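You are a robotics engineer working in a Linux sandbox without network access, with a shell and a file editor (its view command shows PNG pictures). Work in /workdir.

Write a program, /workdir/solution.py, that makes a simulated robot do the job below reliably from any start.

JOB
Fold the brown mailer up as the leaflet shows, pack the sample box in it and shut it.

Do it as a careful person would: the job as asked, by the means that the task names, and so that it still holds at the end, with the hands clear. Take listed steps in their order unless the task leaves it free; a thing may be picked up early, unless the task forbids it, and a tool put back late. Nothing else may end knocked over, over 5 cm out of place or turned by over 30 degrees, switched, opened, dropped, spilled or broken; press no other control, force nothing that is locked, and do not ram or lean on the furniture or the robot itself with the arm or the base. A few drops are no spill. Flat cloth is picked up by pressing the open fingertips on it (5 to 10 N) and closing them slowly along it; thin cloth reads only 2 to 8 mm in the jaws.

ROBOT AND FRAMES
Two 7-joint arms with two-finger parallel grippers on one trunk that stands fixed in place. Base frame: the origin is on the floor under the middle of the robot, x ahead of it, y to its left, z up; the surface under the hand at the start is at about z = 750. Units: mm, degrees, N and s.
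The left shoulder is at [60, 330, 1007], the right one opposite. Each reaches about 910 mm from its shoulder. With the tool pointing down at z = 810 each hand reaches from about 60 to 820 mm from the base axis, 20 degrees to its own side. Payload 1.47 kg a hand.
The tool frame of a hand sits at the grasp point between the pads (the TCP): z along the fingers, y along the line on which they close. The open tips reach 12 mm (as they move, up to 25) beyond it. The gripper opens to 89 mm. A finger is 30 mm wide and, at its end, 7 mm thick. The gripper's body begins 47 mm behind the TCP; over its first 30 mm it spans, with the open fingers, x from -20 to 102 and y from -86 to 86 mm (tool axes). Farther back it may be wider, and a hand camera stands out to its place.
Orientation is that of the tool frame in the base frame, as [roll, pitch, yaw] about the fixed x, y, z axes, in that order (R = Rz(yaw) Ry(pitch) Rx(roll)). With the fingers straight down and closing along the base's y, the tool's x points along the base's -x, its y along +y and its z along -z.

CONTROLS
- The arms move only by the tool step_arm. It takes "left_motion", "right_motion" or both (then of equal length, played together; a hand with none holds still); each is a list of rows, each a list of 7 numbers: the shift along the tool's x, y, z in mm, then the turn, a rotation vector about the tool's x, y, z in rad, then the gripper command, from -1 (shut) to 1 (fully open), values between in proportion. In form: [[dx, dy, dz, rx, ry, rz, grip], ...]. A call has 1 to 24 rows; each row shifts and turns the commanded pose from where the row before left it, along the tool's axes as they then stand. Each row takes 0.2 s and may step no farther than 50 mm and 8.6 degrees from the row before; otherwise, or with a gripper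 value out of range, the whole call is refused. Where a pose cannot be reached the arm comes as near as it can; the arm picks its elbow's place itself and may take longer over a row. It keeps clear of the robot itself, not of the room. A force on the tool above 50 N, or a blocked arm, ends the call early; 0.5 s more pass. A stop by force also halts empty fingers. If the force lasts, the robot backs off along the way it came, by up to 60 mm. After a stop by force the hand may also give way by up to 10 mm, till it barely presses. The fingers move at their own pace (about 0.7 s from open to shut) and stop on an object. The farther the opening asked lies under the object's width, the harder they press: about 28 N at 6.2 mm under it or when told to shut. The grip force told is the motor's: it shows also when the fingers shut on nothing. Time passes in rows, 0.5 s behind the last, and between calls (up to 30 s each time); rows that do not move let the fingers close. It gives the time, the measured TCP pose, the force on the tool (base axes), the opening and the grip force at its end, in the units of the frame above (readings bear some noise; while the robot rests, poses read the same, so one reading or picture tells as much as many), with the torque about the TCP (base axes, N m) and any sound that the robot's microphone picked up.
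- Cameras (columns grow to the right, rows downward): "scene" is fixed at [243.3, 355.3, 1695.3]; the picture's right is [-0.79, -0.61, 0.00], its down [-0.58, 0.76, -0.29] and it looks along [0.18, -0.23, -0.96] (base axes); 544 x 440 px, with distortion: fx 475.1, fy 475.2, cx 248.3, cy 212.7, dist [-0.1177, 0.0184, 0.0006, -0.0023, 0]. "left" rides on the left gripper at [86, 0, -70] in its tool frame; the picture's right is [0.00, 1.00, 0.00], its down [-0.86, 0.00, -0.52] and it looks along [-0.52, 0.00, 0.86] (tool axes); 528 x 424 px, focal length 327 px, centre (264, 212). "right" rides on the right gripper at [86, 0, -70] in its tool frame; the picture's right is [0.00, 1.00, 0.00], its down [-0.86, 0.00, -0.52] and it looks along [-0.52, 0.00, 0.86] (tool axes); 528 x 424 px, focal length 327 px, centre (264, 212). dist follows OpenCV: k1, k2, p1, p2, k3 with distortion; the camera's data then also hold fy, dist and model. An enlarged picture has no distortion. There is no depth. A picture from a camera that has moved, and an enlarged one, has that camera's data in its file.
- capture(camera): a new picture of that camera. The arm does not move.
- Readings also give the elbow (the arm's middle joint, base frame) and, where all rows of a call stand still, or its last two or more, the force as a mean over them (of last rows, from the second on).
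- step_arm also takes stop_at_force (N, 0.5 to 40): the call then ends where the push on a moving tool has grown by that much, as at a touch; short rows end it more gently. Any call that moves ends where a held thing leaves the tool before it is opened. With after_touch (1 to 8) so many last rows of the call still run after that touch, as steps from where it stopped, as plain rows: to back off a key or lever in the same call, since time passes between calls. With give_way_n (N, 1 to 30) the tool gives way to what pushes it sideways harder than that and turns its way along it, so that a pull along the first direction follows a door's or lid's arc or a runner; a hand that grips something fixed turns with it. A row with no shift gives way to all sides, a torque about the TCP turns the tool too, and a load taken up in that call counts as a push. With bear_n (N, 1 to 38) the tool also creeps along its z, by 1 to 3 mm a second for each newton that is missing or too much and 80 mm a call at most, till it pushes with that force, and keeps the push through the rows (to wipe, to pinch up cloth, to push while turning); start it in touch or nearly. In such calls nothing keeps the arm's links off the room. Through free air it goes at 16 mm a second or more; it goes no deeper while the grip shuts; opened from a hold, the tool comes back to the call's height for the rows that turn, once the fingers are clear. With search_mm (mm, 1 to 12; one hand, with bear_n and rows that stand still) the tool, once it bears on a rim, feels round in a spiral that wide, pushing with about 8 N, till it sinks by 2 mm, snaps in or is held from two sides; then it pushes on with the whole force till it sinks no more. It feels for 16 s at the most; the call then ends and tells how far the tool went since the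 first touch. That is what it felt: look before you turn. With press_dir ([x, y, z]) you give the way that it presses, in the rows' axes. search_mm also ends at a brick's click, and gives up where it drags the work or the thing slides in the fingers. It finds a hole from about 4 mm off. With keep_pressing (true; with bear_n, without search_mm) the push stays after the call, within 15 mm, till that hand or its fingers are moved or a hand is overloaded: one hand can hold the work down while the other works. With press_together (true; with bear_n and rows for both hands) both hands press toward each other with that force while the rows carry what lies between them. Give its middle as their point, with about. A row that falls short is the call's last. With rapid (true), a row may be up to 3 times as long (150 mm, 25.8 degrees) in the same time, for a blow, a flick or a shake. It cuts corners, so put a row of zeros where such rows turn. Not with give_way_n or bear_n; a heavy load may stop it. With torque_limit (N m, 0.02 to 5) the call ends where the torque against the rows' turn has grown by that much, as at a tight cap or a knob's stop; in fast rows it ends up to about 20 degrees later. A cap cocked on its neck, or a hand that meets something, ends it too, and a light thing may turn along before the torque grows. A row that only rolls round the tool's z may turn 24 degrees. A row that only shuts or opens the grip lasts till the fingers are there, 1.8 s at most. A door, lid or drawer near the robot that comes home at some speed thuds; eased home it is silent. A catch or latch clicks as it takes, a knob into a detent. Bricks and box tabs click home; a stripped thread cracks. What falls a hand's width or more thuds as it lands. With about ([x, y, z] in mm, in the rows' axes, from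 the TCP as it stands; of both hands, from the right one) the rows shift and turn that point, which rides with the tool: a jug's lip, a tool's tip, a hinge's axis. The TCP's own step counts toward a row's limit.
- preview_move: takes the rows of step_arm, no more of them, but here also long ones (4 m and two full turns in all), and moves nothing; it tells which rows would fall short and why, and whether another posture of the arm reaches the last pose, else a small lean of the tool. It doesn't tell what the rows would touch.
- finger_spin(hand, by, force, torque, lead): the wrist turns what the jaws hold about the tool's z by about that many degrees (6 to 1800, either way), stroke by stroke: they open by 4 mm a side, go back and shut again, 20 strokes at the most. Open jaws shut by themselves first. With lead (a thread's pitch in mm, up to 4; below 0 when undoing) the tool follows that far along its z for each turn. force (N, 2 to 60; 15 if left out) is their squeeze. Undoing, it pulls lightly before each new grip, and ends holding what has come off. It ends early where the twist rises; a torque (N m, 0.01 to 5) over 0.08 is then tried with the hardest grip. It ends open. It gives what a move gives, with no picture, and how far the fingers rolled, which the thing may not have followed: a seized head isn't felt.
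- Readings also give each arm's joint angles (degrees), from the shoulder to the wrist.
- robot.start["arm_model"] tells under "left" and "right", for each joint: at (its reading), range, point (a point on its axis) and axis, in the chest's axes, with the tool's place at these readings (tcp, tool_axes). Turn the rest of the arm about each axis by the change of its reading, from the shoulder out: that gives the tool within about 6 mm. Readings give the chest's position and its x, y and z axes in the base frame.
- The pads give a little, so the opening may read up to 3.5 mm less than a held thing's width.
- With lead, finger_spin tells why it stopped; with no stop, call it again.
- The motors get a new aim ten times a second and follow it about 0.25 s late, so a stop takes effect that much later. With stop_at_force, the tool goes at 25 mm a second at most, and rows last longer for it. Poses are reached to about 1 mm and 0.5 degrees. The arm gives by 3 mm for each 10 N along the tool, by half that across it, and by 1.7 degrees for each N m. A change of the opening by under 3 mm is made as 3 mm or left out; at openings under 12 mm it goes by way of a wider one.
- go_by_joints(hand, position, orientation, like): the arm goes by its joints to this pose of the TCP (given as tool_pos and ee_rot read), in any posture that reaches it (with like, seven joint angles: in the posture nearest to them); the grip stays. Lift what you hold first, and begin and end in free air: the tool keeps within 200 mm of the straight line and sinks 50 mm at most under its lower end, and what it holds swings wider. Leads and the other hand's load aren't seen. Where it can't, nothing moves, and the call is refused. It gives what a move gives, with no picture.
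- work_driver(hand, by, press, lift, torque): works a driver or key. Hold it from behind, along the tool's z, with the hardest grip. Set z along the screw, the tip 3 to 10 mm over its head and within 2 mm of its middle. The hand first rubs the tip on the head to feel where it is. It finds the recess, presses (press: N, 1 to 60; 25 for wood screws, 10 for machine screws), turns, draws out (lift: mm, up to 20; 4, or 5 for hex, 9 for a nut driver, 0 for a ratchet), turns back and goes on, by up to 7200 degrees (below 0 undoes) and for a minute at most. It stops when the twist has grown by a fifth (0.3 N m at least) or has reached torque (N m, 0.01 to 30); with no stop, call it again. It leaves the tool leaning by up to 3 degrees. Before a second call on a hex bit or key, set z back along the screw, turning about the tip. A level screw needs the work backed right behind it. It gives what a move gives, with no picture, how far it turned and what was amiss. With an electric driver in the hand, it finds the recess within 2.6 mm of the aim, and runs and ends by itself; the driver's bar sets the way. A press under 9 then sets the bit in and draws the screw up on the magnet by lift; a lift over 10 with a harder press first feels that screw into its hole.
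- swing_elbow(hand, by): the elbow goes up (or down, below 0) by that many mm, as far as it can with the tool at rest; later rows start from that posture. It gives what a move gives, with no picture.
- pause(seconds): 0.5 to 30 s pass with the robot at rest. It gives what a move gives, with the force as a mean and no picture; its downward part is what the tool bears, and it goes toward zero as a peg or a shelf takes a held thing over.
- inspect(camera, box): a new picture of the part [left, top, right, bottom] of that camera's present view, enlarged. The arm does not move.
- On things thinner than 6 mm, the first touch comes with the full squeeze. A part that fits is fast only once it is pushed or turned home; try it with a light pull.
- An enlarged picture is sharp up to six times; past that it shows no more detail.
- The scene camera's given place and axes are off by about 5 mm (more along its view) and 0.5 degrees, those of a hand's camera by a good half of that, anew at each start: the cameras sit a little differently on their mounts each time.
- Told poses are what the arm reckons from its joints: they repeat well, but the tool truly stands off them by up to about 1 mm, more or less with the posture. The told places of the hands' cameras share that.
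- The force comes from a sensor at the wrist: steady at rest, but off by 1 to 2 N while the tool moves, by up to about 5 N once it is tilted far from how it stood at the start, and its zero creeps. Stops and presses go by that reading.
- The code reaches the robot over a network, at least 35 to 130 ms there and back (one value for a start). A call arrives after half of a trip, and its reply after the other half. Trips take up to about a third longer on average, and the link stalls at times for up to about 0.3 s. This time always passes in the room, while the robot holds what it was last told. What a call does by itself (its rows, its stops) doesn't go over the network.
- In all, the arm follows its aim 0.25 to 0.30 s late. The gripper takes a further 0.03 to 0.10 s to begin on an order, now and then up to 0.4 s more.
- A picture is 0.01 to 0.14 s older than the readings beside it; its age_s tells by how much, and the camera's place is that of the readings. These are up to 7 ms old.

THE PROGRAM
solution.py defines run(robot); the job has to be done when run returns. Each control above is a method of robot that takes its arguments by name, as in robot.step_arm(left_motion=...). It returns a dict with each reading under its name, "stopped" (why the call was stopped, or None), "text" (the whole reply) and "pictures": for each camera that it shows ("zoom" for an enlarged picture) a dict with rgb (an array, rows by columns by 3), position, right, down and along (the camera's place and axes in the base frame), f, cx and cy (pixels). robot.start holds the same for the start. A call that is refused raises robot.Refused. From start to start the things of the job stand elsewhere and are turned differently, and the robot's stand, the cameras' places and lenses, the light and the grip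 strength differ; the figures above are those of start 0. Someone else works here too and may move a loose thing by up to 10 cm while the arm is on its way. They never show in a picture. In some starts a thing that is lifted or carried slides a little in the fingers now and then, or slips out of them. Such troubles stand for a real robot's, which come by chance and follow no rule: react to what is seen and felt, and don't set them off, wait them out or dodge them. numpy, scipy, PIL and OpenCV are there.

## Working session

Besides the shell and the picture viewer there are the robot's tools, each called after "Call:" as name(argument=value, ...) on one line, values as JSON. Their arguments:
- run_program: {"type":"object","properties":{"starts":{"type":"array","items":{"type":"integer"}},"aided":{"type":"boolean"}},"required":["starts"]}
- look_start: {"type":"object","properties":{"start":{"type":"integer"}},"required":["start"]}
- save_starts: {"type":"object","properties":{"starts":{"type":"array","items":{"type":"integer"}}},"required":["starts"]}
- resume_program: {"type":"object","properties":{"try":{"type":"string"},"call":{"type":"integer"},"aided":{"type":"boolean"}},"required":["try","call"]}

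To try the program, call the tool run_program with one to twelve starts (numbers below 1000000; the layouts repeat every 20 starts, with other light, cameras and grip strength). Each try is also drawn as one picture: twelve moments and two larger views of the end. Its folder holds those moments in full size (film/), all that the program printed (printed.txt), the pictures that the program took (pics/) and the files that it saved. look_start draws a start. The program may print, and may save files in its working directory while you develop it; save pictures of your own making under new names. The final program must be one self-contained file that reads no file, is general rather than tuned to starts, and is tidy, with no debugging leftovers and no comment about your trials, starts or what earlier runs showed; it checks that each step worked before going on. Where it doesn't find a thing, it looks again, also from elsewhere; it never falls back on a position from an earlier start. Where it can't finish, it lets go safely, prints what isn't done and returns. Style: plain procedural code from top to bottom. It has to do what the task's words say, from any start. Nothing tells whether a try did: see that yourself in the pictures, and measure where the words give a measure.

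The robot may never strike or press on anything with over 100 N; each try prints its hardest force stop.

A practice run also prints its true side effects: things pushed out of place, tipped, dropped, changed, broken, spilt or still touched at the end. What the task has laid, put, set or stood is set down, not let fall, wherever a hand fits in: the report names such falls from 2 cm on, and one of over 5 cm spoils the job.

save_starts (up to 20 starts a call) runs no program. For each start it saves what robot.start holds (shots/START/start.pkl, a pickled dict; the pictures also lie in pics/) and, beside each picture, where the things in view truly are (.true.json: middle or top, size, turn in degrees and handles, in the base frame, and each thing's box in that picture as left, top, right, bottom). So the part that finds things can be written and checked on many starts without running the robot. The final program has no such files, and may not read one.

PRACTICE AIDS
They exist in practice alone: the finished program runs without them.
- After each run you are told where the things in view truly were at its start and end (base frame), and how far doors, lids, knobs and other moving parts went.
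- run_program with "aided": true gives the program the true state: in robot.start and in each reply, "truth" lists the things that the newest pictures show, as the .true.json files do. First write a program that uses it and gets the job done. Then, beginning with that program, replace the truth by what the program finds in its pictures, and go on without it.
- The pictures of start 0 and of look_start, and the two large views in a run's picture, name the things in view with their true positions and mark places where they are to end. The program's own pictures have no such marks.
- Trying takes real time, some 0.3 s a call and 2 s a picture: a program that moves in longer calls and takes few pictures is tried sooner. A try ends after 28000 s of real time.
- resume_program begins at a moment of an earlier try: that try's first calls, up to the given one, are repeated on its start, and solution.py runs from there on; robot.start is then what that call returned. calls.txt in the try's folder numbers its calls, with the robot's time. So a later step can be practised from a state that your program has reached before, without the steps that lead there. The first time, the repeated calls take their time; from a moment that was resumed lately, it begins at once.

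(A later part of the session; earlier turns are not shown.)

```bash
cd /workdir && cat src/b_see.py
```

```text
# ---------------------------------------------------------------- the mailer's shape

def list_panels():
    """name -> (parent, a point of its crease, the axis that it folds up about, the corners of its two faces)."""
    mirrored = lambda outline, side=-1: [(u, side * v) for u, v in outline]
    whole = lambda half: half + mirrored(half)
    ear = [(3.3, 94.5), (3.3, 143.7), (7.3, 147.7), (35.5, 147.7), (49.5, 123), (51, 94.5)]
    panels = {"base": (None, (56.5, 0), (0, 1), whole([(-56.5, 98), (56.5, 98)])),
              "front wall": ("base", (-56.5, 0), (0, 1), whole([(-109.7, 95.5), (-56.5, 95.5)])),
              "back wall": (None, (56.5, 0), (0, -1), whole([(56.5, 95.5), (110, 95.5)])),
              "lid": ("back wall", (110, 0), (0, -1), whole([(110, 88), (219.5, 88)])),
              "tuck flap": ("lid", (219.5, 0), (0, -1), whole([(219.5, 82.8), (245, 82.8), (260, 76), (266.7, 60)]))}
    for side, hand in HAND.items():
        for name, parent, crease, outline in (
                ("front ear", "front wall", 94.5, [(-56.5 - u, v) for u, v in ear]),
                ("back ear", "back wall", 94.5, [(56.5 + u, v) for u, v in ear]),
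                ("outer wall", "base", 98, [(u, v) for u in (-58.2, 58.2) for v in (98, 151.5)]),
                ("wall top", hand + " outer wall", 151.5, [(u, v) for u in (-54.2, 54.2) for v in (151.5, 158)]),
                ("inner wall", hand + " wall top", 158, [(-54, 158), (54, 158), (-51, 209.7), (51, 209.7), (-41, 212.7), (41, 212.7)]),
                ("wing", "lid", 87, [(112.5, 87), (114, 93), (124, 109), (137, 120), (159, 131.3), (198, 131.3), (213, 87)])):
            panels[f"{hand} {name}"] = parent, (0, side * crease), (side, 0), mirrored(outline, side)
    return {name: (parent, vec(*crease, CARD / 2), vec(*axis, 0), np.array([(u, v, z) for u, v in outline for z in (0, CARD)]))
            for name, (parent, crease, axis, outline) in panels.items()}


PANELS = list_panels()
PANEL_ENDS = np.cumsum([len(panel[3]) for panel in PANELS.values()])


def corners(state):
    """Where the corners of all panels are in the base frame."""
    frames, points = {None: (vec(state["x"], state["y"], state["z"]), turn("z", state["yaw"]))}, []
    for name, (parent, crease, axis, outline) in PANELS.items():
        shift, rotation = frames[parent]
        fold = cv2.Rodrigues(axis * np.radians(state[name]))[0]
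        frames[name] = shift + rotation @ (crease - fold @ crease), rotation @ fold
        points.append(frames[name][0] + outline @ frames[name][1].T)
    return np.vstack(points)


# ---------------------------------------------------------------- seeing

TABLE_COLOUR = vec(82, 109, 98)


def picture(side):
    """A hand camera's picture, its pixels sorted by colour."""
    return sorted_by_colour(dict(noted(machine.capture(camera=HAND[side]))["pictures"][HAND[side]], side=side))


def sorted_by_colour(view):
    rgb = cv2.GaussianBlur(view["rgb"].astype(np.float32), (0, 0), 0.8)
    greenish = rgb[rgb[..., 1] > rgb[..., 0] + 8]
    gains = (TABLE_COLOUR / np.median(greenish, axis=0)) ** 0.7 if len(greenish) > 5000 else np.ones(3)
    red, green, blue = cv2.split(np.minimum(rgb * gains / gains.min(), 255))
    total = red + green + blue + 1
    view["warmth"] = red - blue
    view["card"] = red - blue > np.where(green > 245, 22, np.maximum(0.095 * total, 16))    # overexposed card is pale
    view["blue"] = (blue - green > 0.07 * total) & (blue - green > 18)
    view["table"] = (green - red > 0.025 * total) & (green - red > 6) & ~view["blue"]
    view["white"] = ~(view["card"] | view["blue"] | view["table"]) & (total > 420)
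    return view


def project(view, points, state):
    """The columns and rows at which a view shows points, allowing for how its camera sits on the mount."""
    error = vec(*[state.get((view["side"], axis), 0) for axis in range(6)])
    axes = np.column_stack([view["right"], view["down"], view["along"]])
    local = ((points - view["position"]) @ axes - error[:3]) @ cv2.Rodrigues(np.radians(error[3:]))[0]
    return local[..., :2] / np.maximum(local[..., 2:], 1) * view["f"] + vec(view["cx"], view["cy"]) - 0.5


def sampled(image, pixels):
    pixels = pixels.astype(np.float32)
    return cv2.remap(image.astype(np.float32), pixels[..., 0], pixels[..., 1], cv2.INTER_LINEAR)


def silhouette(view, pixels):
    """The picture's area that the panels cover, and the numbers of the corners round each panel."""
    mask, rims = np.zeros(view["card"].shape, np.uint8), []
    for numbers in np.split(np.arange(len(pixels)), PANEL_ENDS[:-1]):
        rims.append(numbers[cv2.convexHull(pixels[numbers].astype(np.float32), returnPoints=False)[:, 0]])
        cv2.fillConvexPoly(mask, np.round(pixels[rims[-1]] * 16).astype(np.int32), 1, shift=4)
    return mask, rims


def overlap(views, state):
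    """How many more card pixels than others lie where the mailer would be in this state."""
    points, count = corners(state), 0
    for view in views:
        mask = silhouette(view, project(view, points, state))[0] > 0
        count += np.count_nonzero(mask & view["card"]) - np.count_nonzero(mask & (view["table"] | view["white"]))
    return count


def search(views, creases):
    """Roughly match the mailer's place and these creases to the pictures; in doubt keep what is expected."""
    expected = dict(mailer)
    doubt = lambda state: sum(abs(state[name] - expected[name]) for name in creases)
    merit = lambda state: overlap(views, state) - 2 * doubt(state)
    for step in (16, 8, 4):
        for _ in range(12):
            nearby = [{**mailer, key: mailer[key] + sign * size} for key, size in (("x", step), ("y", step), ("yaw", step / 3)) for sign in (-1, 1)]
            best = max([mailer, *nearby], key=merit)
            if best is mailer:
                break
            mailer.update(best)
        for name in creases:
            angles = range(-46, 91 if name == "lid" else 131, 8) if step > 4 else mailer[name] + vec(-6, -3, 3, 6)
            mailer.update(max([mailer, *[{**mailer, name: angle} for angle in angles]], key=merit))


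def edge_marks(view, reach):
    """Spots on the mailer's expected outline (two corners, the part between them, the normal) and the edges next to them."""
    pixels = project(view, corners(mailer), mailer)
    mask, rims = silhouette(view, pixels)
    spots = [(first, second, part) for rim in rims for first, second in zip(rim, np.roll(rim, -1))
             for length in [np.linalg.norm(pixels[second] - pixels[first])] for part in np.arange(3, min(length, 600) - 2.5, 4) / length]
    first, second, part = [np.array(column) for column in zip(*spots)]
    along = pixels[second] - pixels[first]
    spot = pixels[first] + part[:, None] * along
    normal = along[:, ::-1] * vec(1, -1) / np.linalg.norm(along, axis=1)[:, None]
    offsets = np.arange(-reach, reach + 0.1, 0.25)
    line = spot[:, None] + offsets[:, None] * normal[:, None]
    beside = lambda image, shift: sampled(image, line + shift * normal[:, None])
    drop = beside(view["warmth"], -1) - beside(view["warmth"], 1)
    drop *= (beside(view["card"], -2.5) > 0.5) & (beside(view["table"] | view["white"], 2.5) > 0.5)
    best = np.argmax(drop * (1 - 0.4 * np.abs(offsets) / reach), axis=1)
    outer = sampled(mask, spot[:, None] + vec(2, 4)[:, None] * normal[:, None]).max(axis=1) < 0.5
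    keep = outer & (drop.max(axis=1) > 12) & (np.abs(offsets[best]) < reach)
    return first[keep], second[keep], part[keep, None], normal[keep], line[np.arange(len(best)), best][keep]


def adjust(views, spreads):
    """Fit the values named in spreads to the edges in the pictures. Tells how many edge spots then agree."""
    expected, spread = vec(*[mailer.get(key, 0) for key in spreads]), vec(*spreads.values())

    def errors(values):
        state = {**mailer, **dict(zip(spreads, values))}
        points, result = corners(state), [(values - expected) / spread]
        for view, (first, second, part, normal, edge) in zip(views, marks):
            pixels = project(view, points, state)
            result.append((((1 - part) * pixels[first] + part * pixels[second] - edge) * normal).sum(axis=1))
        return np.concatenate(result)

    values = expected
    for reach in (12, 8, 5, 3, 3):
        marks = [edge_marks(view, reach) for view in views]
        values = least_squares(errors, values, loss="cauchy", f_scale=reach / 4, max_nfev=8).x
        mailer.update(zip(spreads, values))
    return np.count_nonzero(np.abs(errors(values)[len(values):]) < 1)


MAP = np.stack(np.meshgrid(np.arange(0, 1000, 4.0), np.arange(-800, 800, 4.0), indexing="ij"), axis=-1)


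def mapped(views, colour, height=0):
    """Which cells of the map show a colour, on a level above the table."""
    points = np.dstack([MAP, np.full(MAP.shape[:2], mailer["z"] + height)])
    return np.any([sampled(view[colour], project(view, points, mailer)) > 0.5 for view in views], axis=0)


def find_blank(views):
    """Find the flat blank anywhere on the table."""
    evidence = np.where(mapped(views, "table"), -1, mapped(views, "card")).astype(np.float32)
    best = -np.inf, None
    for yaw in range(-180, 180, 4):
        cells = corners({**mailer, "x": 320, "y": 320, "yaw": yaw})[:, 1::-1] / 4
        inside = np.zeros((161, 161), np.float32)
        for outline in np.split(np.round(cells).astype(np.int32), PANEL_ENDS[:-1]):
            cv2.fillConvexPoly(inside, cv2.convexHull(outline), 1)
        pattern = 2 * inside - cv2.dilate(inside, np.ones((17, 17)))
        match = cv2.filter2D(evidence, -1, pattern / np.abs(pattern).sum(), borderType=cv2.BORDER_CONSTANT)
        if match.max() > best[0]:
            best = match.max(), dict(zip("xy", MAP.reshape(-1, 2)[match.argmax()]), yaw=yaw)
    trace("blank", *best)
    if best[0] < 0.6:
        return False
    mailer.update(best[1])
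    return adjust(views, {"x": 10, "y": 10, "yaw": 5}) > 100


def find_sample(views, near=None, floor=0):
    """The middle and the bearing of the blue and white sample box, or None."""
    found = []
    for view in views:
        blue = mapped([view], "blue", floor + 16)
        count, labels = cv2.connectedComponents((blue | mapped([view], "white", floor + 16)).astype(np.uint8))
        for label in range(1, count):
            cells = MAP[labels == label].astype(np.float32)
            if len(cells) < 100 or cv2.contourArea(cv2.convexHull(cells)) < 4500 or not 0.05 < blue[labels == label].mean() < 0.85:
                continue
            middle, (length, depth), bearing = cv2.minAreaRect(cells)
            if length < depth:
                length, depth, bearing = depth, length, bearing + 90
            if 100 < length < 140 and 42 < depth < 80 and (near is None or np.linalg.norm(middle - near) < 150):
                found.append((length + 2 * depth, vec(*middle), bearing))
    trace("samples", found)
    return min(found, key=lambda option: option[0])[1:] if found else None


def looking(eye, target, bearing):
    """The waypoint from which a hand's camera looks at a target, the picture's top toward this bearing."""
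    along = unit(target - eye)
    up = vec(cos(bearing), sin(bearing), 0)
    up = unit(up - along * (up @ along))
    x, z = unit(0.86 * up - 0.52 * along), unit(0.52 * up + 0.86 * along)
    rotation = np.column_stack([x, np.cross(z, x), z])
    return eye - rotation @ vec(86, 0, -70), rotation, 88


def survey(attempt=0):
    """Pictures of the whole table; each further attempt is from other places."""
    ahead, aside = ((0, 0), (110, 60), (0, 170))[attempt % 3]
    for side in sorted(HAND, key=lambda side: -side * aim[side][0][1]):
        y = side * (210 + aside)
        travel(side, looking(vec(250 + ahead, y, mailer["z"] + 480), vec(420 + ahead, y, mailer["z"]), 180 + 15 * side))
    wait(0.5)
    return [picture(side) for side in HAND]


def stand_back(side, attempt=0):
    """Bring a hand to where it is out of the way and sees the mailer."""
    eye = origin() + vec(-130, 230 * side, 380) + attempt * vec(50, 20 * side, 30)
    travel(side, looking(eye, origin() + vec(25, 0, 40), 180 + 20 * side))


def stand_low(side, attempt=0):
    """Bring a hand to where it sees the mailer from the side, so that the lid shows against the table."""
    eye = origin() + vec(-50, 300 * side, 200) + attempt * vec(30, 10 * side, 20)
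    waypoint = looking(eye, origin() + vec(0, 60 * side, 20), 90 * side)
    travel(side, waypoint)
    go(side, waypoint)


def calibrate():
    """Find how the hand cameras sit on their mounts, by looking at the flat blank from several sides."""
    middle, views = origin() + vec(45, 0, 0), []
    stand_back(1)
    stand_back(-1)
    for side in HAND:
        for eye, bearing in ((vec(0, 230 * side, 390), 90 * side), (vec(-30, 40 * side, 430), -90 * side)):
            travel(side, looking(middle + eye, middle, bearing))
            wait(0.5)
            views.append(picture(side))
        stand_back(side)
        wait(0.5)
        views.append(picture(side))
    mounts = {(side, axis): 3 if axis < 3 else 0.4 for side in HAND for axis in range(6)}
    keep(views)
    if adjust(views, {"x": 10, "y": 10, "yaw": 5, **mounts}) < 400:
        raise Trouble("the pictures of the blank do not agree")
    adjust(views[2::3], mounts)
    trace("calibrated", vec(*[mailer[key] for key in mounts]))


def fit(views, creases):
    """Fit the mailer's place and these creases to the pictures. Tells how many edge spots agree."""
    search(views, creases)
    return adjust(views, {"x": 10, "y": 10, "yaw": 5, **dict.fromkeys(creases, 10)})


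def look(expected, stand=stand_back):
    """Find anew the mailer's place and some of its creases, given the angles that these should have now."""
    before = {**mailer, **expected}
    for attempt in range(3):
        try:
            for side in HAND:
                stand(side, attempt)
        except Trouble as trouble:
            recover(trouble)
            continue
        wait(0.5)
        seen[:] = [picture(side) for side in HAND]
        keep(seen, expected)
        mailer.update(before)
        count = fit(seen, expected)
        compare(count)
        if count > 80:
            return
        mailer.update(before)
    raise Trouble("the mailer is not to be seen")
```

```bash
cd /workdir && cat src/b_tplace.py src/d_lid.py src/e_main.py
```

```text
# ---------------------------------------------------------------- the sample box

def locate_sample():
    for attempt in range(3):
        views = survey(attempt)
        sample = find_sample(views)
        if sample:
            return sample, views
    raise Trouble("the sample box is not to be found")


def carry_sample(sample, way):
    """Take the sample box up and set it down at the end of a way, given as spots for its underside and bearings."""
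    held = lambda point, bearing, opening=44: placed(point + vec(0, 0, 10), leaning(0, 0, bearing), opening)
    at = lambda height, opening: held(vec(*sample[0], mailer["z"] + height), (sample[1] + 20) % 180 - 20, opening)
    path = [held(*station) for station in way]
    travel(-1, at(150, 85), at(0, 85), *path)
    go(-1, at(130, 85), rest=3)
    sample = find_sample([picture(-1)], sample[0])
    if not sample:
        raise Trouble("the sample box has gone")
    go(-1, at(130, 85), at(30, 85))
    if go(-1, at(0, 85), mm=5, rest=1, stop_at_force=6):
        raise Trouble("a finger came down on the sample box")
    go(-1, at(0, 44), mm=2, rest=5)
    for waypoint in [at(15, 44), *path]:
        if not 47 < width(-1) < 55:
            break
        go(-1, waypoint, mm=15, degrees=5, rest=1)
    trace("carried", width(-1))
    if not 47 < width(-1) < 55:
        raise Trouble("the sample box is not in the fingers")
    touch_down(-1, 30)
    trace("set down", fingertip(-1))
    set_opening(-1, 62)
    go(-1, shifted(-1, (0, 0, 70)), mm=10)


def park_sample():
    """Set the sample box aside, out of the way of the blank and the hands."""
    for _ in range(5):
        sample, views = locate_sample()
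        if sample[0][1] < -385:
            return
        free = mapped(views + survey(1), "table") | (np.linalg.norm(MAP - sample[0], axis=-1) < 85)
        free = cv2.erode(cv2.medianBlur(free.astype(np.uint8), 5), np.ones((39, 33))) > 0
        spots = MAP[free & (MAP[..., 1] < -405)]
        if not len(spots):
            raise Trouble("there is no room to set the sample box aside")
        spot = spots[np.argmin(np.linalg.norm(spots - vec(400, -410), axis=1))]
        try:
            carry_sample(sample, [(vec(*spot, mailer["z"] + 12), 90)])
        except Trouble as trouble:
            recover(trouble)
    raise Trouble("the sample box could not be set aside")


# ---------------------------------------------------------------- bringing the blank in front of the robot

TURNING_POINT = 45                                      # how far behind the base's middle the blank balances
ENDS = {0: 221.7, 90: 212.7, 180: 154.7, 270: 212.7}    # the bearing of each of its four ends -> its distance
HAND_OUTLINE = vec(*[(x * 15, y * 34, 18) for x in (-1, 1) for y in (-1, 1)],
                   *[(x * 20, y * 75, -37) for x in (-1, 1) for y in (-1, 1)], (109, 0, -68), (-58, 0, -85))


def at_end(end, camera, place, gap=0.0, height=0.0):
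    """Both fingers' narrow sides at an end of the blank, when its turning point is at place (x, y, yaw)."""
    outward = vec(cos(place[2] + end), sin(place[2] + end), 0)
    point = vec(*place[:2], mailer["z"] + height) + (ENDS[end] + gap) * outward
    if end % 180:
        point -= TURNING_POINT * vec(cos(place[2]), sin(place[2]), 0)
    return placed(point, leaning(*-2 * outward[:2], place[2] + end + camera), 53, -15 * cos(camera))


def leaflet_foot(views, table_edge):
    """For each y of the map, how far ahead the table is clear of the leaflet."""
    white = np.any([cv2.morphologyEx(mapped([view], "white").astype(np.uint8), cv2.MORPH_OPEN, np.ones((3, 3))) for view in views], axis=0)
    return minimum_filter1d(np.where(white & (MAP[..., 0] > table_edge + 330), MAP[..., 0], 1000).min(axis=0), 7)


def clearance(points, foot):
    """How far the nearest of some points stays from the leaflet, which leans back from its foot."""
    return (np.interp(points[:, 1], MAP[0, :, 1], foot) + 0.45 * (points[:, 2] - mailer["z"]) - points[:, 0]).min()


def list_strokes(start, turning_x, goal_x):
    """Ways to slide the blank toward its place, best first: the end for each hand, and the stations."""
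    options = []
    for end in ENDS:
        bearing = wrap(start[2] + end)
        for part in (1, 0.6, 0.3) if 25 < bearing < 155 else ():
            yaw = start[2] + part * np.clip(-start[2], 35 - bearing, 145 - bearing)
            stations = [start, vec(min(start[0], turning_x), *start[1:]), vec(turning_x, 0, yaw), vec(goal_x if abs(yaw) < 5 else turning_x, 0, yaw)]
            options.append((abs(yaw), {1: end, -1: (end + 180) % 360}, stations))
        push = -vec(cos(bearing), sin(bearing), 0)
        weighted = push[:2] * (5, 1)    # there is less room along x than along y
        gain = weighted @ (vec(turning_x, 0) - start[:2]) / (weighted @ push[:2])
        if gain > 30:
            options += [(1000 - gain, {side: end}, [start, start + min(gain, 140) * push]) for side in HAND]
    return [option[1:] for option in sorted(options, key=lambda option: option[0])]


def grip_cost(side, end, camera, places, table_edge, foot, margin):
    """How awkward it is for a hand to follow an end of the blank; infinite if it cannot, or would meet the leaflet."""
    path = [at_end(end, camera, place, 6 if number else 15) for number, place in enumerate(places)]
    outlines = [position + HAND_OUTLINE @ rotation.T for position, rotation, _ in path]
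    if outlines[0][:4, 0].max() < table_edge + 8 or clearance(np.vstack(outlines), foot) < margin:
        return np.inf
    return posture_for(side, [overhead(side, path[0]), *path])[0]


def plan_stroke(strokes, table_edge, foot):
    """The first stroke that is within reach and spares the leaflet: each hand's end and camera bearing, and the blank's places."""
    for margin, (ends, stations) in itertools.product((12, 2, -10, -24), strokes):
        places = [first + part * (second - first) for first, second in zip(stations, stations[1:])
                  for part in np.linspace(0, 1, 2 + int(np.linalg.norm((second - first) * (1, 1, 4)) / 5))]
        some = places[::8] + places[-1:]
        gaps = [clearance(corners({**mailer, "x": x - TURNING_POINT * cos(yaw), "y": y - TURNING_POINT * sin(yaw), "yaw": yaw}), foot) for x, y, yaw in some]
        if min(gaps) < min(gaps[0] - 4, 2):
            continue
        grips = {}
        for side, end in ends.items():
            cost, camera = min((grip_cost(side, end, camera, some, table_edge, foot, margin), camera) for camera in (0, 180))
            if cost < np.inf:
                grips[side] = end, camera
        if len(grips) == len(ends):
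            return grips, places
    raise Trouble("the hands cannot reach round the blank")


def slide_blank(grips, places):
    """Take the blank lightly between the fingers of both hands, end to end, and slide it along."""
    height = lambda side: fingertip(side, -15 * cos(grips[side][1]))[2] - mailer["z"]
    for side in sorted(grips, key=lambda side: side * (aim[side][0][1] - at_end(*grips[side], places[0])[0][1])):
        travel(side, *[at_end(*grips[side], place, 12) for place in places[::8] + places[-1:]])
    for side, grip in grips.items():
        go(side, at_end(*grip, places[0], 15, 40))
        go(side, at_end(*grip, places[0], 15, 7), mm=10, rest=1)
        touch_down(side, 16)
    table = {side: height(side) for side in grips}
    trace("landed", vec(*table.values()))
    if np.ptp(list(table.values())) > 2:
        raise Trouble("a finger came down on the blank")
    level = {side: table[side] + 1 for side in grips}

    def move(steps, lift=0, **options):
        go_together({side: [at_end(*grip, place, gap, level[side] + lift) for place, gap in steps + steps[-1:] * 2]
                     for side, grip in grips.items()}, **options)

    def squeeze(place):
        return np.mean([(force(side) - at_rest[side]) @ vec(cos(place[2] + end), sin(place[2] + end), 0) for side, (end, _) in grips.items()])

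    move([(places[0], 15)])
    at_rest = {side: force(side) for side in grips}
    move([(places[0], gap) for gap in np.linspace(12, 0, 6)])
    gap = 0
    while len(grips) == 2 and squeeze(places[0]) < 1.5 and gap > -3.5:
        gap -= 0.7
        move([(places[0], gap)])
    for first in range(0, len(places), 6):
        stretch = places[first:first + 6]
        move([(place, gap) for place in stretch], stop_at_force=12)
        for side in grips:
            table[side] += 0.5 * (force(side)[2] - at_rest[side][2] > 2)
            level[side] += 0.7 * (table[side] + 1.4 - height(side))
        if len(grips) == 2:
            gap += np.clip(0.25 * (squeeze(stretch[-1]) - 3), -0.6, 0.6)
            if gap < -4.5:
                raise Trouble("the blank is not between the fingers")
    trace("slid", gap)
    for lift in (0, 15, 55, 100):
        move([(places[-1], 6)], lift)
    mailer["z"] += np.mean(list(table.values()))


def choose_place(table_edge, foot):
    """The x at which the blank is to lie and by how much it may be off, and the x at which there is room to turn it."""
    room = lambda right, left: foot[(MAP[0, :, 1] > right) & (MAP[0, :, 1] < left)].min()
    nearest, farthest = table_edge + 127, room(-100, 100) - 277
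    slack = np.clip((farthest - nearest) / 2, 5, 9)
    goal_x = max(min(420, farthest - slack), nearest + slack)
    return goal_x, slack, min(goal_x + TURNING_POINT, room(min(mailer["y"], 0) - 150, max(mailer["y"], 0) + 150) - 245)


def place_blank():
    """Bring the blank squarely in front of the robot, its lid pointing away."""
    misses, from_afar = 0, survey(1)
    for _ in range(12):
        views = survey(misses)
        keep(views)
        if not find_blank(views):
            misses += 1
            continue
        compare(0)
        table_edge = MAP[mapped(views, "table").sum(axis=1) > 30, 0, 0].min()
        foot = leaflet_foot(views + from_afar, table_edge)
        goal_x, slack, turning_x = choose_place(table_edge, foot)
        trace("plan", table_edge, foot[175:226].min(), goal_x, turning_x, vec(mailer["x"], mailer["y"], mailer["yaw"]))
        start = vec(mailer["x"] + TURNING_POINT * cos(mailer["yaw"]), mailer["y"] + TURNING_POINT * sin(mailer["yaw"]), wrap(mailer["yaw"]))
        try:
            if abs(mailer["x"] - goal_x) < slack and abs(mailer["y"]) < 25 and abs(wrap(mailer["yaw"])) < 5:
                calibrate()
                return
            slide_blank(*plan_stroke(list_strokes(start, turning_x, goal_x + TURNING_POINT), table_edge, foot))
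        except Trouble as trouble:
            recover(trouble)
    raise Trouble("the blank could not be brought in front of the robot")


# ---------------------------------------------------------------- the lid

LID_HINGE = vec(57.5, 0, 54.9)
LID = 109.5


def fold_wing(side):
    hold(-side, -27, -18 * side, -7, 16)
    keys = ((-30, 36, 5, 42), (0, 34, 0, 42), (50, 36, -12, 35), (75, 38, -20, 30), (90, 38, -24, 28), (125, 38, -24, 25), (160, 39, -24, 22), (172, 39, -24, 22))
    path = [behind_ear(side, 1, *key, hinge=(59, 87, 102 if key[0] > 80 else 92)) for key in keys]
    approach(side, path, back=90)
    go(side, *path[1:], mm=8, rest=2)
    trace("wing in")
    wait(25)
    go(side, *path[-2:2:-1], mm=4)
    go(side, drawn_back(path[3], 90), mm=20)
    let_go(-side)


def forward(angle):
    """The direction that leans from upright toward the mailer's front by this angle."""
    return vec(-sin(angle), 0, cos(angle))


def crosswise(lean):
    """A tool that leans toward the mailer's front and closes along its depth."""
    z, x = -forward(lean), vec(0, 1, 0)
    return np.column_stack([x, np.cross(z, x), z])


def on_tuck_flap(lid, flap, opening, radius=18):
    point = LID_HINGE + LID * forward(lid) + radius * forward(lid + flap)
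    return on_mailer(point, crosswise(lid + flap), opening)


def fold_tuck_flap():
    """Fold the tuck flap over and bend the lid back, out of the sample box's way."""
    hold(1, -56.5, 45, 0, 45, 20, 54.6)
    arc = [on_tuck_flap(-2 - 68 * part, 110 * part, 0) for part in np.linspace(0, 1, 8)]
    approach(-1, [on_tuck_flap(-2, 0, 60), *arc], back=45)
    set_opening(-1, 0)
    trace("pinched", width(-1))
    go(-1, *arc, mm=6, rest=2)
    wait(10)
    go(-1, on_tuck_flap(-55, 88, 0), on_tuck_flap(-40, 65, 0), mm=6)
    set_opening(-1, 40)
    go(-1, on_tuck_flap(-40, 65, 40, 90), mm=15)
    let_go(1)


def pack_sample():
    sample, _ = locate_sample()
    frame = turn("z", mailer["yaw"])
    way = [(origin() + frame @ vec(*spot), mailer["yaw"] + 90) for spot in ((-35, -190, 15), (-35, -190, 75), (-35, 0, 75), (-3, 0, 70), (-3, 0, CARD + 12))]
    carry_sample(sample, way)


def on_lid(lid, lean, opening, back=20):
    """The rear finger's tip on the lid, this far from the tuck flap."""
    point = LID_HINGE + (LID - back) * forward(lid) + CARD / 2 * forward(lid - 90)
    if lid < 0:
        point = LID_HINGE + LID * forward(lid) + vec(CARD / 2, 0, -back)
    return on_mailer(point, crosswise(lean), opening, 0, opening / 2)


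def astride_lid(lid, flap, radius=30):
    """The rear finger on the lid, the front one on the tuck flap."""
    span = -20 * forward(lid) + CARD / 2 * forward(lid - 90) - radius * forward(lid + flap) - CARD / 2 * forward(lid + flap - 90)
    return on_lid(lid, np.degrees(np.arctan2(span[2], span[0])), np.linalg.norm(span))


def closing_path():
    return [on_lid(-52, 0, 80, -8), on_lid(-36, 0, 80, 13), on_lid(-18, 0, 80, 16), on_lid(0, 0, 80), on_lid(20, 0, 80), on_lid(38, -5, 80, 17),
            on_lid(54, -10, 80, 16), on_lid(54, -10, 44, 16), astride_lid(54, 75), astride_lid(54, 95), astride_lid(55, 114), astride_lid(63, 114), astride_lid(71, 112),
            on_lid(73, 30, 46), on_lid(80, 20, 52)]


def shut_lid():
    hold(1, -10, 114.9, 0, 50, 16, 32.6, 24)    # the upper finger bears on the side wall, the lower one is outside it
    trace("held")
    path = closing_path()
    approach(-1, path, up=70)
    for pose in path:
        go(-1, pose, mm=6, degrees=5, rest=2)
    trace("close", width(-1))
    let_go(1)
    go(-1, on_lid(85, 10, 52), on_lid(94, 10, 52), mm=2, rest=2)
    trace("down")
    wait(20)
    go(-1, shifted(-1, (0, 0, 20)), mm=2)
    trace("off")
    go(-1, shifted(-1, (0, 0, 80)))


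# ---------------------------------------------------------------- the job

def achieve(what, step, expected, done, stand=stand_back):
    """Do a step and look at the result, till it is done. The creases should then stand at the expected angles."""
    for _ in range(4):
        trace("STEP", what)
        try:
            step()
        except Trouble as trouble:
            recover(trouble)
        look(expected, stand)
        if done():
            return
    raise Trouble(f"could not {what}")


def fold_walls():
    achieve("crease the back wall", crease_back_wall, {"base": 43, "back wall": 0}, lambda: mailer["base"] > 30)
    achieve("crease the front wall", crease_front_wall, {"base": 43, "back wall": 0, "front wall": 25}, lambda: mailer["front wall"] > 12)
    achieve("tip the blank onto its base", tip_onto_base, {"base": 0, "back wall": 43, "front wall": 25}, lambda: mailer["base"] < 6)
    mailer["base"] = 0
    achieve("fold the front wall up", fold_front_wall, {"back wall": 38, "front wall": 90, "left front ear": -26, "right front ear": -26},
            lambda: mailer["front wall"] > 75)
    achieve("fold the back wall up", fold_back_wall, {"back wall": 94, "left back ear": -36, "right back ear": -36, "front wall": 88},
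            lambda: mailer["back wall"] > 86)


def fold_all_ears():
    for side, hand in HAND.items():
        ears = {hand + " back ear": 96, hand + " front ear": 96}
        achieve(f"fold the {hand} ears in", lambda: fold_ears(side), {"back wall": 88, **ears}, lambda: min(mailer[name] for name in ears) > 60)
    mailer["front wall"] = 82    # the ears have drawn it in; the pictures cannot tell how far
    achieve("set the walls upright", set_walls, {"back wall": 88}, lambda: mailer["front wall"] > 85 and 85.5 < mailer["back wall"] < 89.5)


def lock_sides():
    for side, hand in HAND.items():
        sounds.clear()
        rolled = {hand + " outer wall": 90, hand + " wall top": 90, hand + " inner wall": 90}
        achieve(f"lock the {hand} side", lambda: close_side(side), {"back wall": 88, **rolled},
                lambda: mailer[hand + " outer wall"] > 80 and hand + " tabs pressed" in mailer and "click" in sounds)


def fold_lid():
    for side, hand in HAND.items():
        achieve(f"fold the {hand} wing in", lambda: fold_wing(side), {hand + " wing": 100, "lid": 0}, lambda: mailer[hand + " wing"] > 84)
    achieve("fold the tuck flap over", fold_tuck_flap, {"lid": -36, "tuck flap": 62}, lambda: mailer["tuck flap"] > 45 and mailer["lid"] < -20)


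def sample_inside():
    """Whether the latest pictures show the sample box on the base, clear of where the wings and the tuck flap go."""
    sample = find_sample(seen, origin()[:2], CARD)
    if not sample:
        return False
    u, v, _ = np.abs(in_mailer(vec(*sample[0], 0)))
    along, across = abs(cos(sample[1] - mailer["yaw"])), abs(sin(sample[1] - mailer["yaw"]))
    return u + 55 * along + 26 * across < 51 and v + 55 * across + 26 * along < 87


def pack():
    achieve("put the sample box in", pack_sample, {}, sample_inside)


def shut():
    achieve("shut the lid", shut_lid, {"lid": 90, "tuck flap": 90}, lambda: min(mailer["lid"], mailer["tuck flap"]) > 80, stand_low)
    for side in HAND:
        stand_back(side)


STAGES = (("set the sample box aside", park_sample), ("square up the blank", place_blank), ("fold the walls up", fold_walls),
          ("fold the ears in", fold_all_ears), ("lock the sides", lock_sides), ("fold the wings and the tuck flap", fold_lid),
          ("pack the sample box", pack), ("shut the mailer", shut))


def run(robot):
    global machine
    machine = robot
    noted(robot.start)
    holding.clear()
    aim.update({side: (*measured(side), width(side)) for side in HAND})
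    mailer.clear()
    mailer.update(dict.fromkeys(PANELS, 0.0), x=0, y=0, z=TABLE_HEIGHT, yaw=0)
    for number, (_, stage) in enumerate(STAGES):
        try:
            stage()
        except (Trouble, robot.Refused) as trouble:
            recover(trouble)
            print("Not done:", ", ".join(what for what, _ in STAGES[number:]))
            return
    print("The mailer is folded, packed and shut.")
```

```bash
cd /workdir && cat dev/aid.py && cat dev/mk dev/final dev/sum dev/at && ls runs | tail -20
```

```text
import builtins
np.set_printoptions(precision=1,suppress=True,linewidth=200)
TRUTH={}
SHORT={'front wall':'F','back wall':'B','lid':'Lid','tuck flap':'T'}
for s_,c_ in (('left','l'),('right','r')):
    for n_,k_ in (('outer wall','O'),('wall top','W'),('inner wall','I'),('front ear','FE'),('back ear','BE'),('wing','G')): SHORT[s_+' '+n_]=c_+k_
FRESH=[]
_noted=noted
def noted(reply):
    if reply.get('truth'):
        FRESH[:]=[t['name'].replace('brown mailer ','').replace('lid wing','wing') for t in reply['truth']]
        for t in reply['truth']: TRUTH[t['name'].replace('brown mailer ','').replace('lid wing','wing')]=t
    for l in reply.get('text','').split('\n'):
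        if l and not l.startswith(('time_s','left_','right_','chest','left joints allow','right joints allow','stopped','stops so far','taken','picture','truth','scene','left','right','zoom')): log('   ~',l[:150])
    if 'left_joint angles' in reply:
        with open('joints.txt','a') as f: builtins.print(reply['time_s'],*[' '.join('%.0f'%x for x in reply[h+k])+' |' for h in ('left','right') for k in ('_tool_pos','_joint angles','_elbow')],file=f)
    return _noted(reply)
def log(*a):
    with open('log.txt','a') as f: builtins.print(*[round(float(x),1) if isinstance(x,(float,np.floating)) else x for x in a],file=f)
SHOW=set()
def trace(*a):
    if a[0]=='stop':
        if 'as much as was asked' not in str(a[1]): log('  !',str(a[1])[:170])
        return
    t=TRUTH.get('brown mailer'); s=''
    if t:
        d=in_mailer(vec(*t['centre']))
        s=f"d{d[0]:.0f},{d[1]:.0f},{d[2]-1:.0f},{wrap(t['yaw']+90-mailer['yaw']):.0f}{' tilt%d'%t['tilt'] if t['tilt'] else ''}|"+' '.join(f"{v}={TRUTH[k]['now']:.0f}" for k,v in SHORT.items() if k in FRESH and abs(TRUTH[k]['now'])>=1 and (not SHOW or v in SHOW))
    f=' '.join(HAND[h][0].upper()+','.join('%.1f'%x for x in force(h)) for h in (1,-1) if np.linalg.norm(force(h))>.8)
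    log('%.0fs'%last['time_s'],*a,s+'|'+f)
def true_pose():
    t=TRUTH['brown mailer']; mailer.update(x=t['centre'][0],y=t['centre'][1],z=750,yaw=wrap(t['yaw']+90)); mailer.update({k:TRUTH[k]['now'] for k in PANELS if k in TRUTH})
def snap(cam): return noted(robot.capture(camera=cam))['pictures'][cam]
def begin(r):
    global robot,machine
    robot=machine=r; noted(r.start); mailer.update(dict.fromkeys(PANELS,0.0),x=420,y=0,z=750,yaw=0)
    import pickle; r.start.setdefault('arm_model',pickle.load(open('/workdir/shots/10/start.pkl','rb'))['arm_model'])
    if 'left_tool_pos' not in r.start: wait(.5)
    for s in (1,-1): aim[s]=(*measured(s), 0 if width(s)<2 else width(s))
KEPT=[0]
def keep(views,expected=None):
    import pickle
    KEPT[0]+=1
    with open('look%02d.pkl'%KEPT[0],'wb') as f: pickle.dump(dict(views=[{k:v for k,v in w.items() if k in('rgb','position','right','down','along','f','cx','cy','side')} for w in views],expected=expected,mailer=dict(mailer),truth=dict(TRUTH),fresh=list(FRESH),time=last['time_s']),f)
def restore(run):
    import pickle,glob
    S=[pickle.load(open(f,'rb')) for f in sorted(glob.glob(f'/workdir/runs/{run}/state*.pkl'))]
    S=[x for x in S if x[0]<=last['time_s']+1]; mailer.update(S[-1][1]); log('restored',S[-1][0],last['time_s'])
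    for s in (1,-1): aim[s]=(*aim[s][:2],88)
    with open('state00.pkl','wb') as f: pickle.dump(S[-1],f)
def compare(count):
    import pickle
    with open('state%02d.pkl'%KEPT[0],'wb') as f: pickle.dump((last['time_s'],dict(mailer)),f)
    t=TRUTH.get('brown mailer'); s=''
    if t:
        d=in_mailer(vec(*t['centre'])); s=f"d{d[0]:.1f},{d[1]:.1f},{d[2]-1:.1f},{wrap(t['yaw']+90-mailer['yaw']):.1f} "
    log('%.0fs look%02d'%(last['time_s'],KEPT[0]),count,s+' '.join(f"{v}={mailer[k]:.0f}"+(f"/{TRUTH[k]['now']:.0f}" if k in FRESH else '') for k,v in SHORT.items() if abs(mailer[k])>2.5 or k in FRESH and abs(TRUTH[k]['now'])>2.5))
do_job=run
#!/bin/bash
# usage: dev/mk < body-of-run   (builds a dev solution.py)
cd /workdir; { cat src/a_core.py src/b_*.py src/c_*.py src/d_*.py src/e_*.py 2>/dev/null; cat dev/aid.py; echo "def run(r):"; echo "    begin(r)"; echo "    try:"; sed 's/^/        /'; echo "    except Trouble as e: log('TROUBLE',e); trace('end')"; } > solution.py; python -m py_compile solution.py
#!/bin/bash
# builds the shipped program: the sources without the logging lines
cd /workdir; cat src/a_core.py src/b_*.py src/c_*.py src/d_*.py src/e_*.py | grep -vE '^\s*(trace|keep|compare)\(' > ${1:-solution.py}; python -m py_compile ${1:-solution.py} && python -m pyflakes ${1:-solution.py} 2>/dev/null; grep -nE 'trace|compare\(|keep\(|truth' ${1:-solution.py}; wc -l ${1:-solution.py}
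#!/bin/bash
# short account of all starts of a run: repeated steps, troubles
cd /workdir; n=${1:-$(ls -d runs/* | tail -1 | sed 's/_start.*//;s/runs.//')}; for d in runs/${n}_start*; do echo "== $d strokes $(($(grep -c ' plan ' $d/log.txt)-1)); repeats: $(grep STEP $d/log.txt | sed 's/.*STEP //; s/ d-\?[0-9]*,.*//; s/ |.*//' | uniq -c | awk '$1>1' | tr -s ' ' | tr '\n' ';')"; grep "recover\|TROUBLE\|  ! " $d/log.txt | grep -v "held thing left" | sed 's/ d-\?[0-9]*,.*//; s/ (the readings.*//; s/; the commanded.*//' | cut -c1-130;  grep look $d/log.txt | tail -1 | grep -o "^[0-9]*s\|Lid=[^ ]* T=[^ ]*" | tr '\n' ' '; echo; done
#!/usr/bin/env python
# usage: dev/at RUN  -> call number of each look
import sys,glob,pickle
d=sorted(glob.glob('/workdir/runs/'+sys.argv[1]+'*'),key=len)[0]
C=[l.split() for l in open(d+'/calls.txt') if l[0].isdigit()]
print(d,*[f"{f[-6:-4]}:{max([0]+[int(c[0]) for c in C if float(c[1])<=pickle.load(open(f,'rb'))[0]+.05])}" for f in sorted(glob.glob(d+'/state*.pkl'))])
069_start57
069_start59
069_start72
070_start62
070_start66
070_start72
070_start74
070_start78
070_start92
071_start72
072_start72
073_start92
074_start63
074_start65
074_start71
074_start73
074_start75
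074_start76
075_start73
076_start73
```

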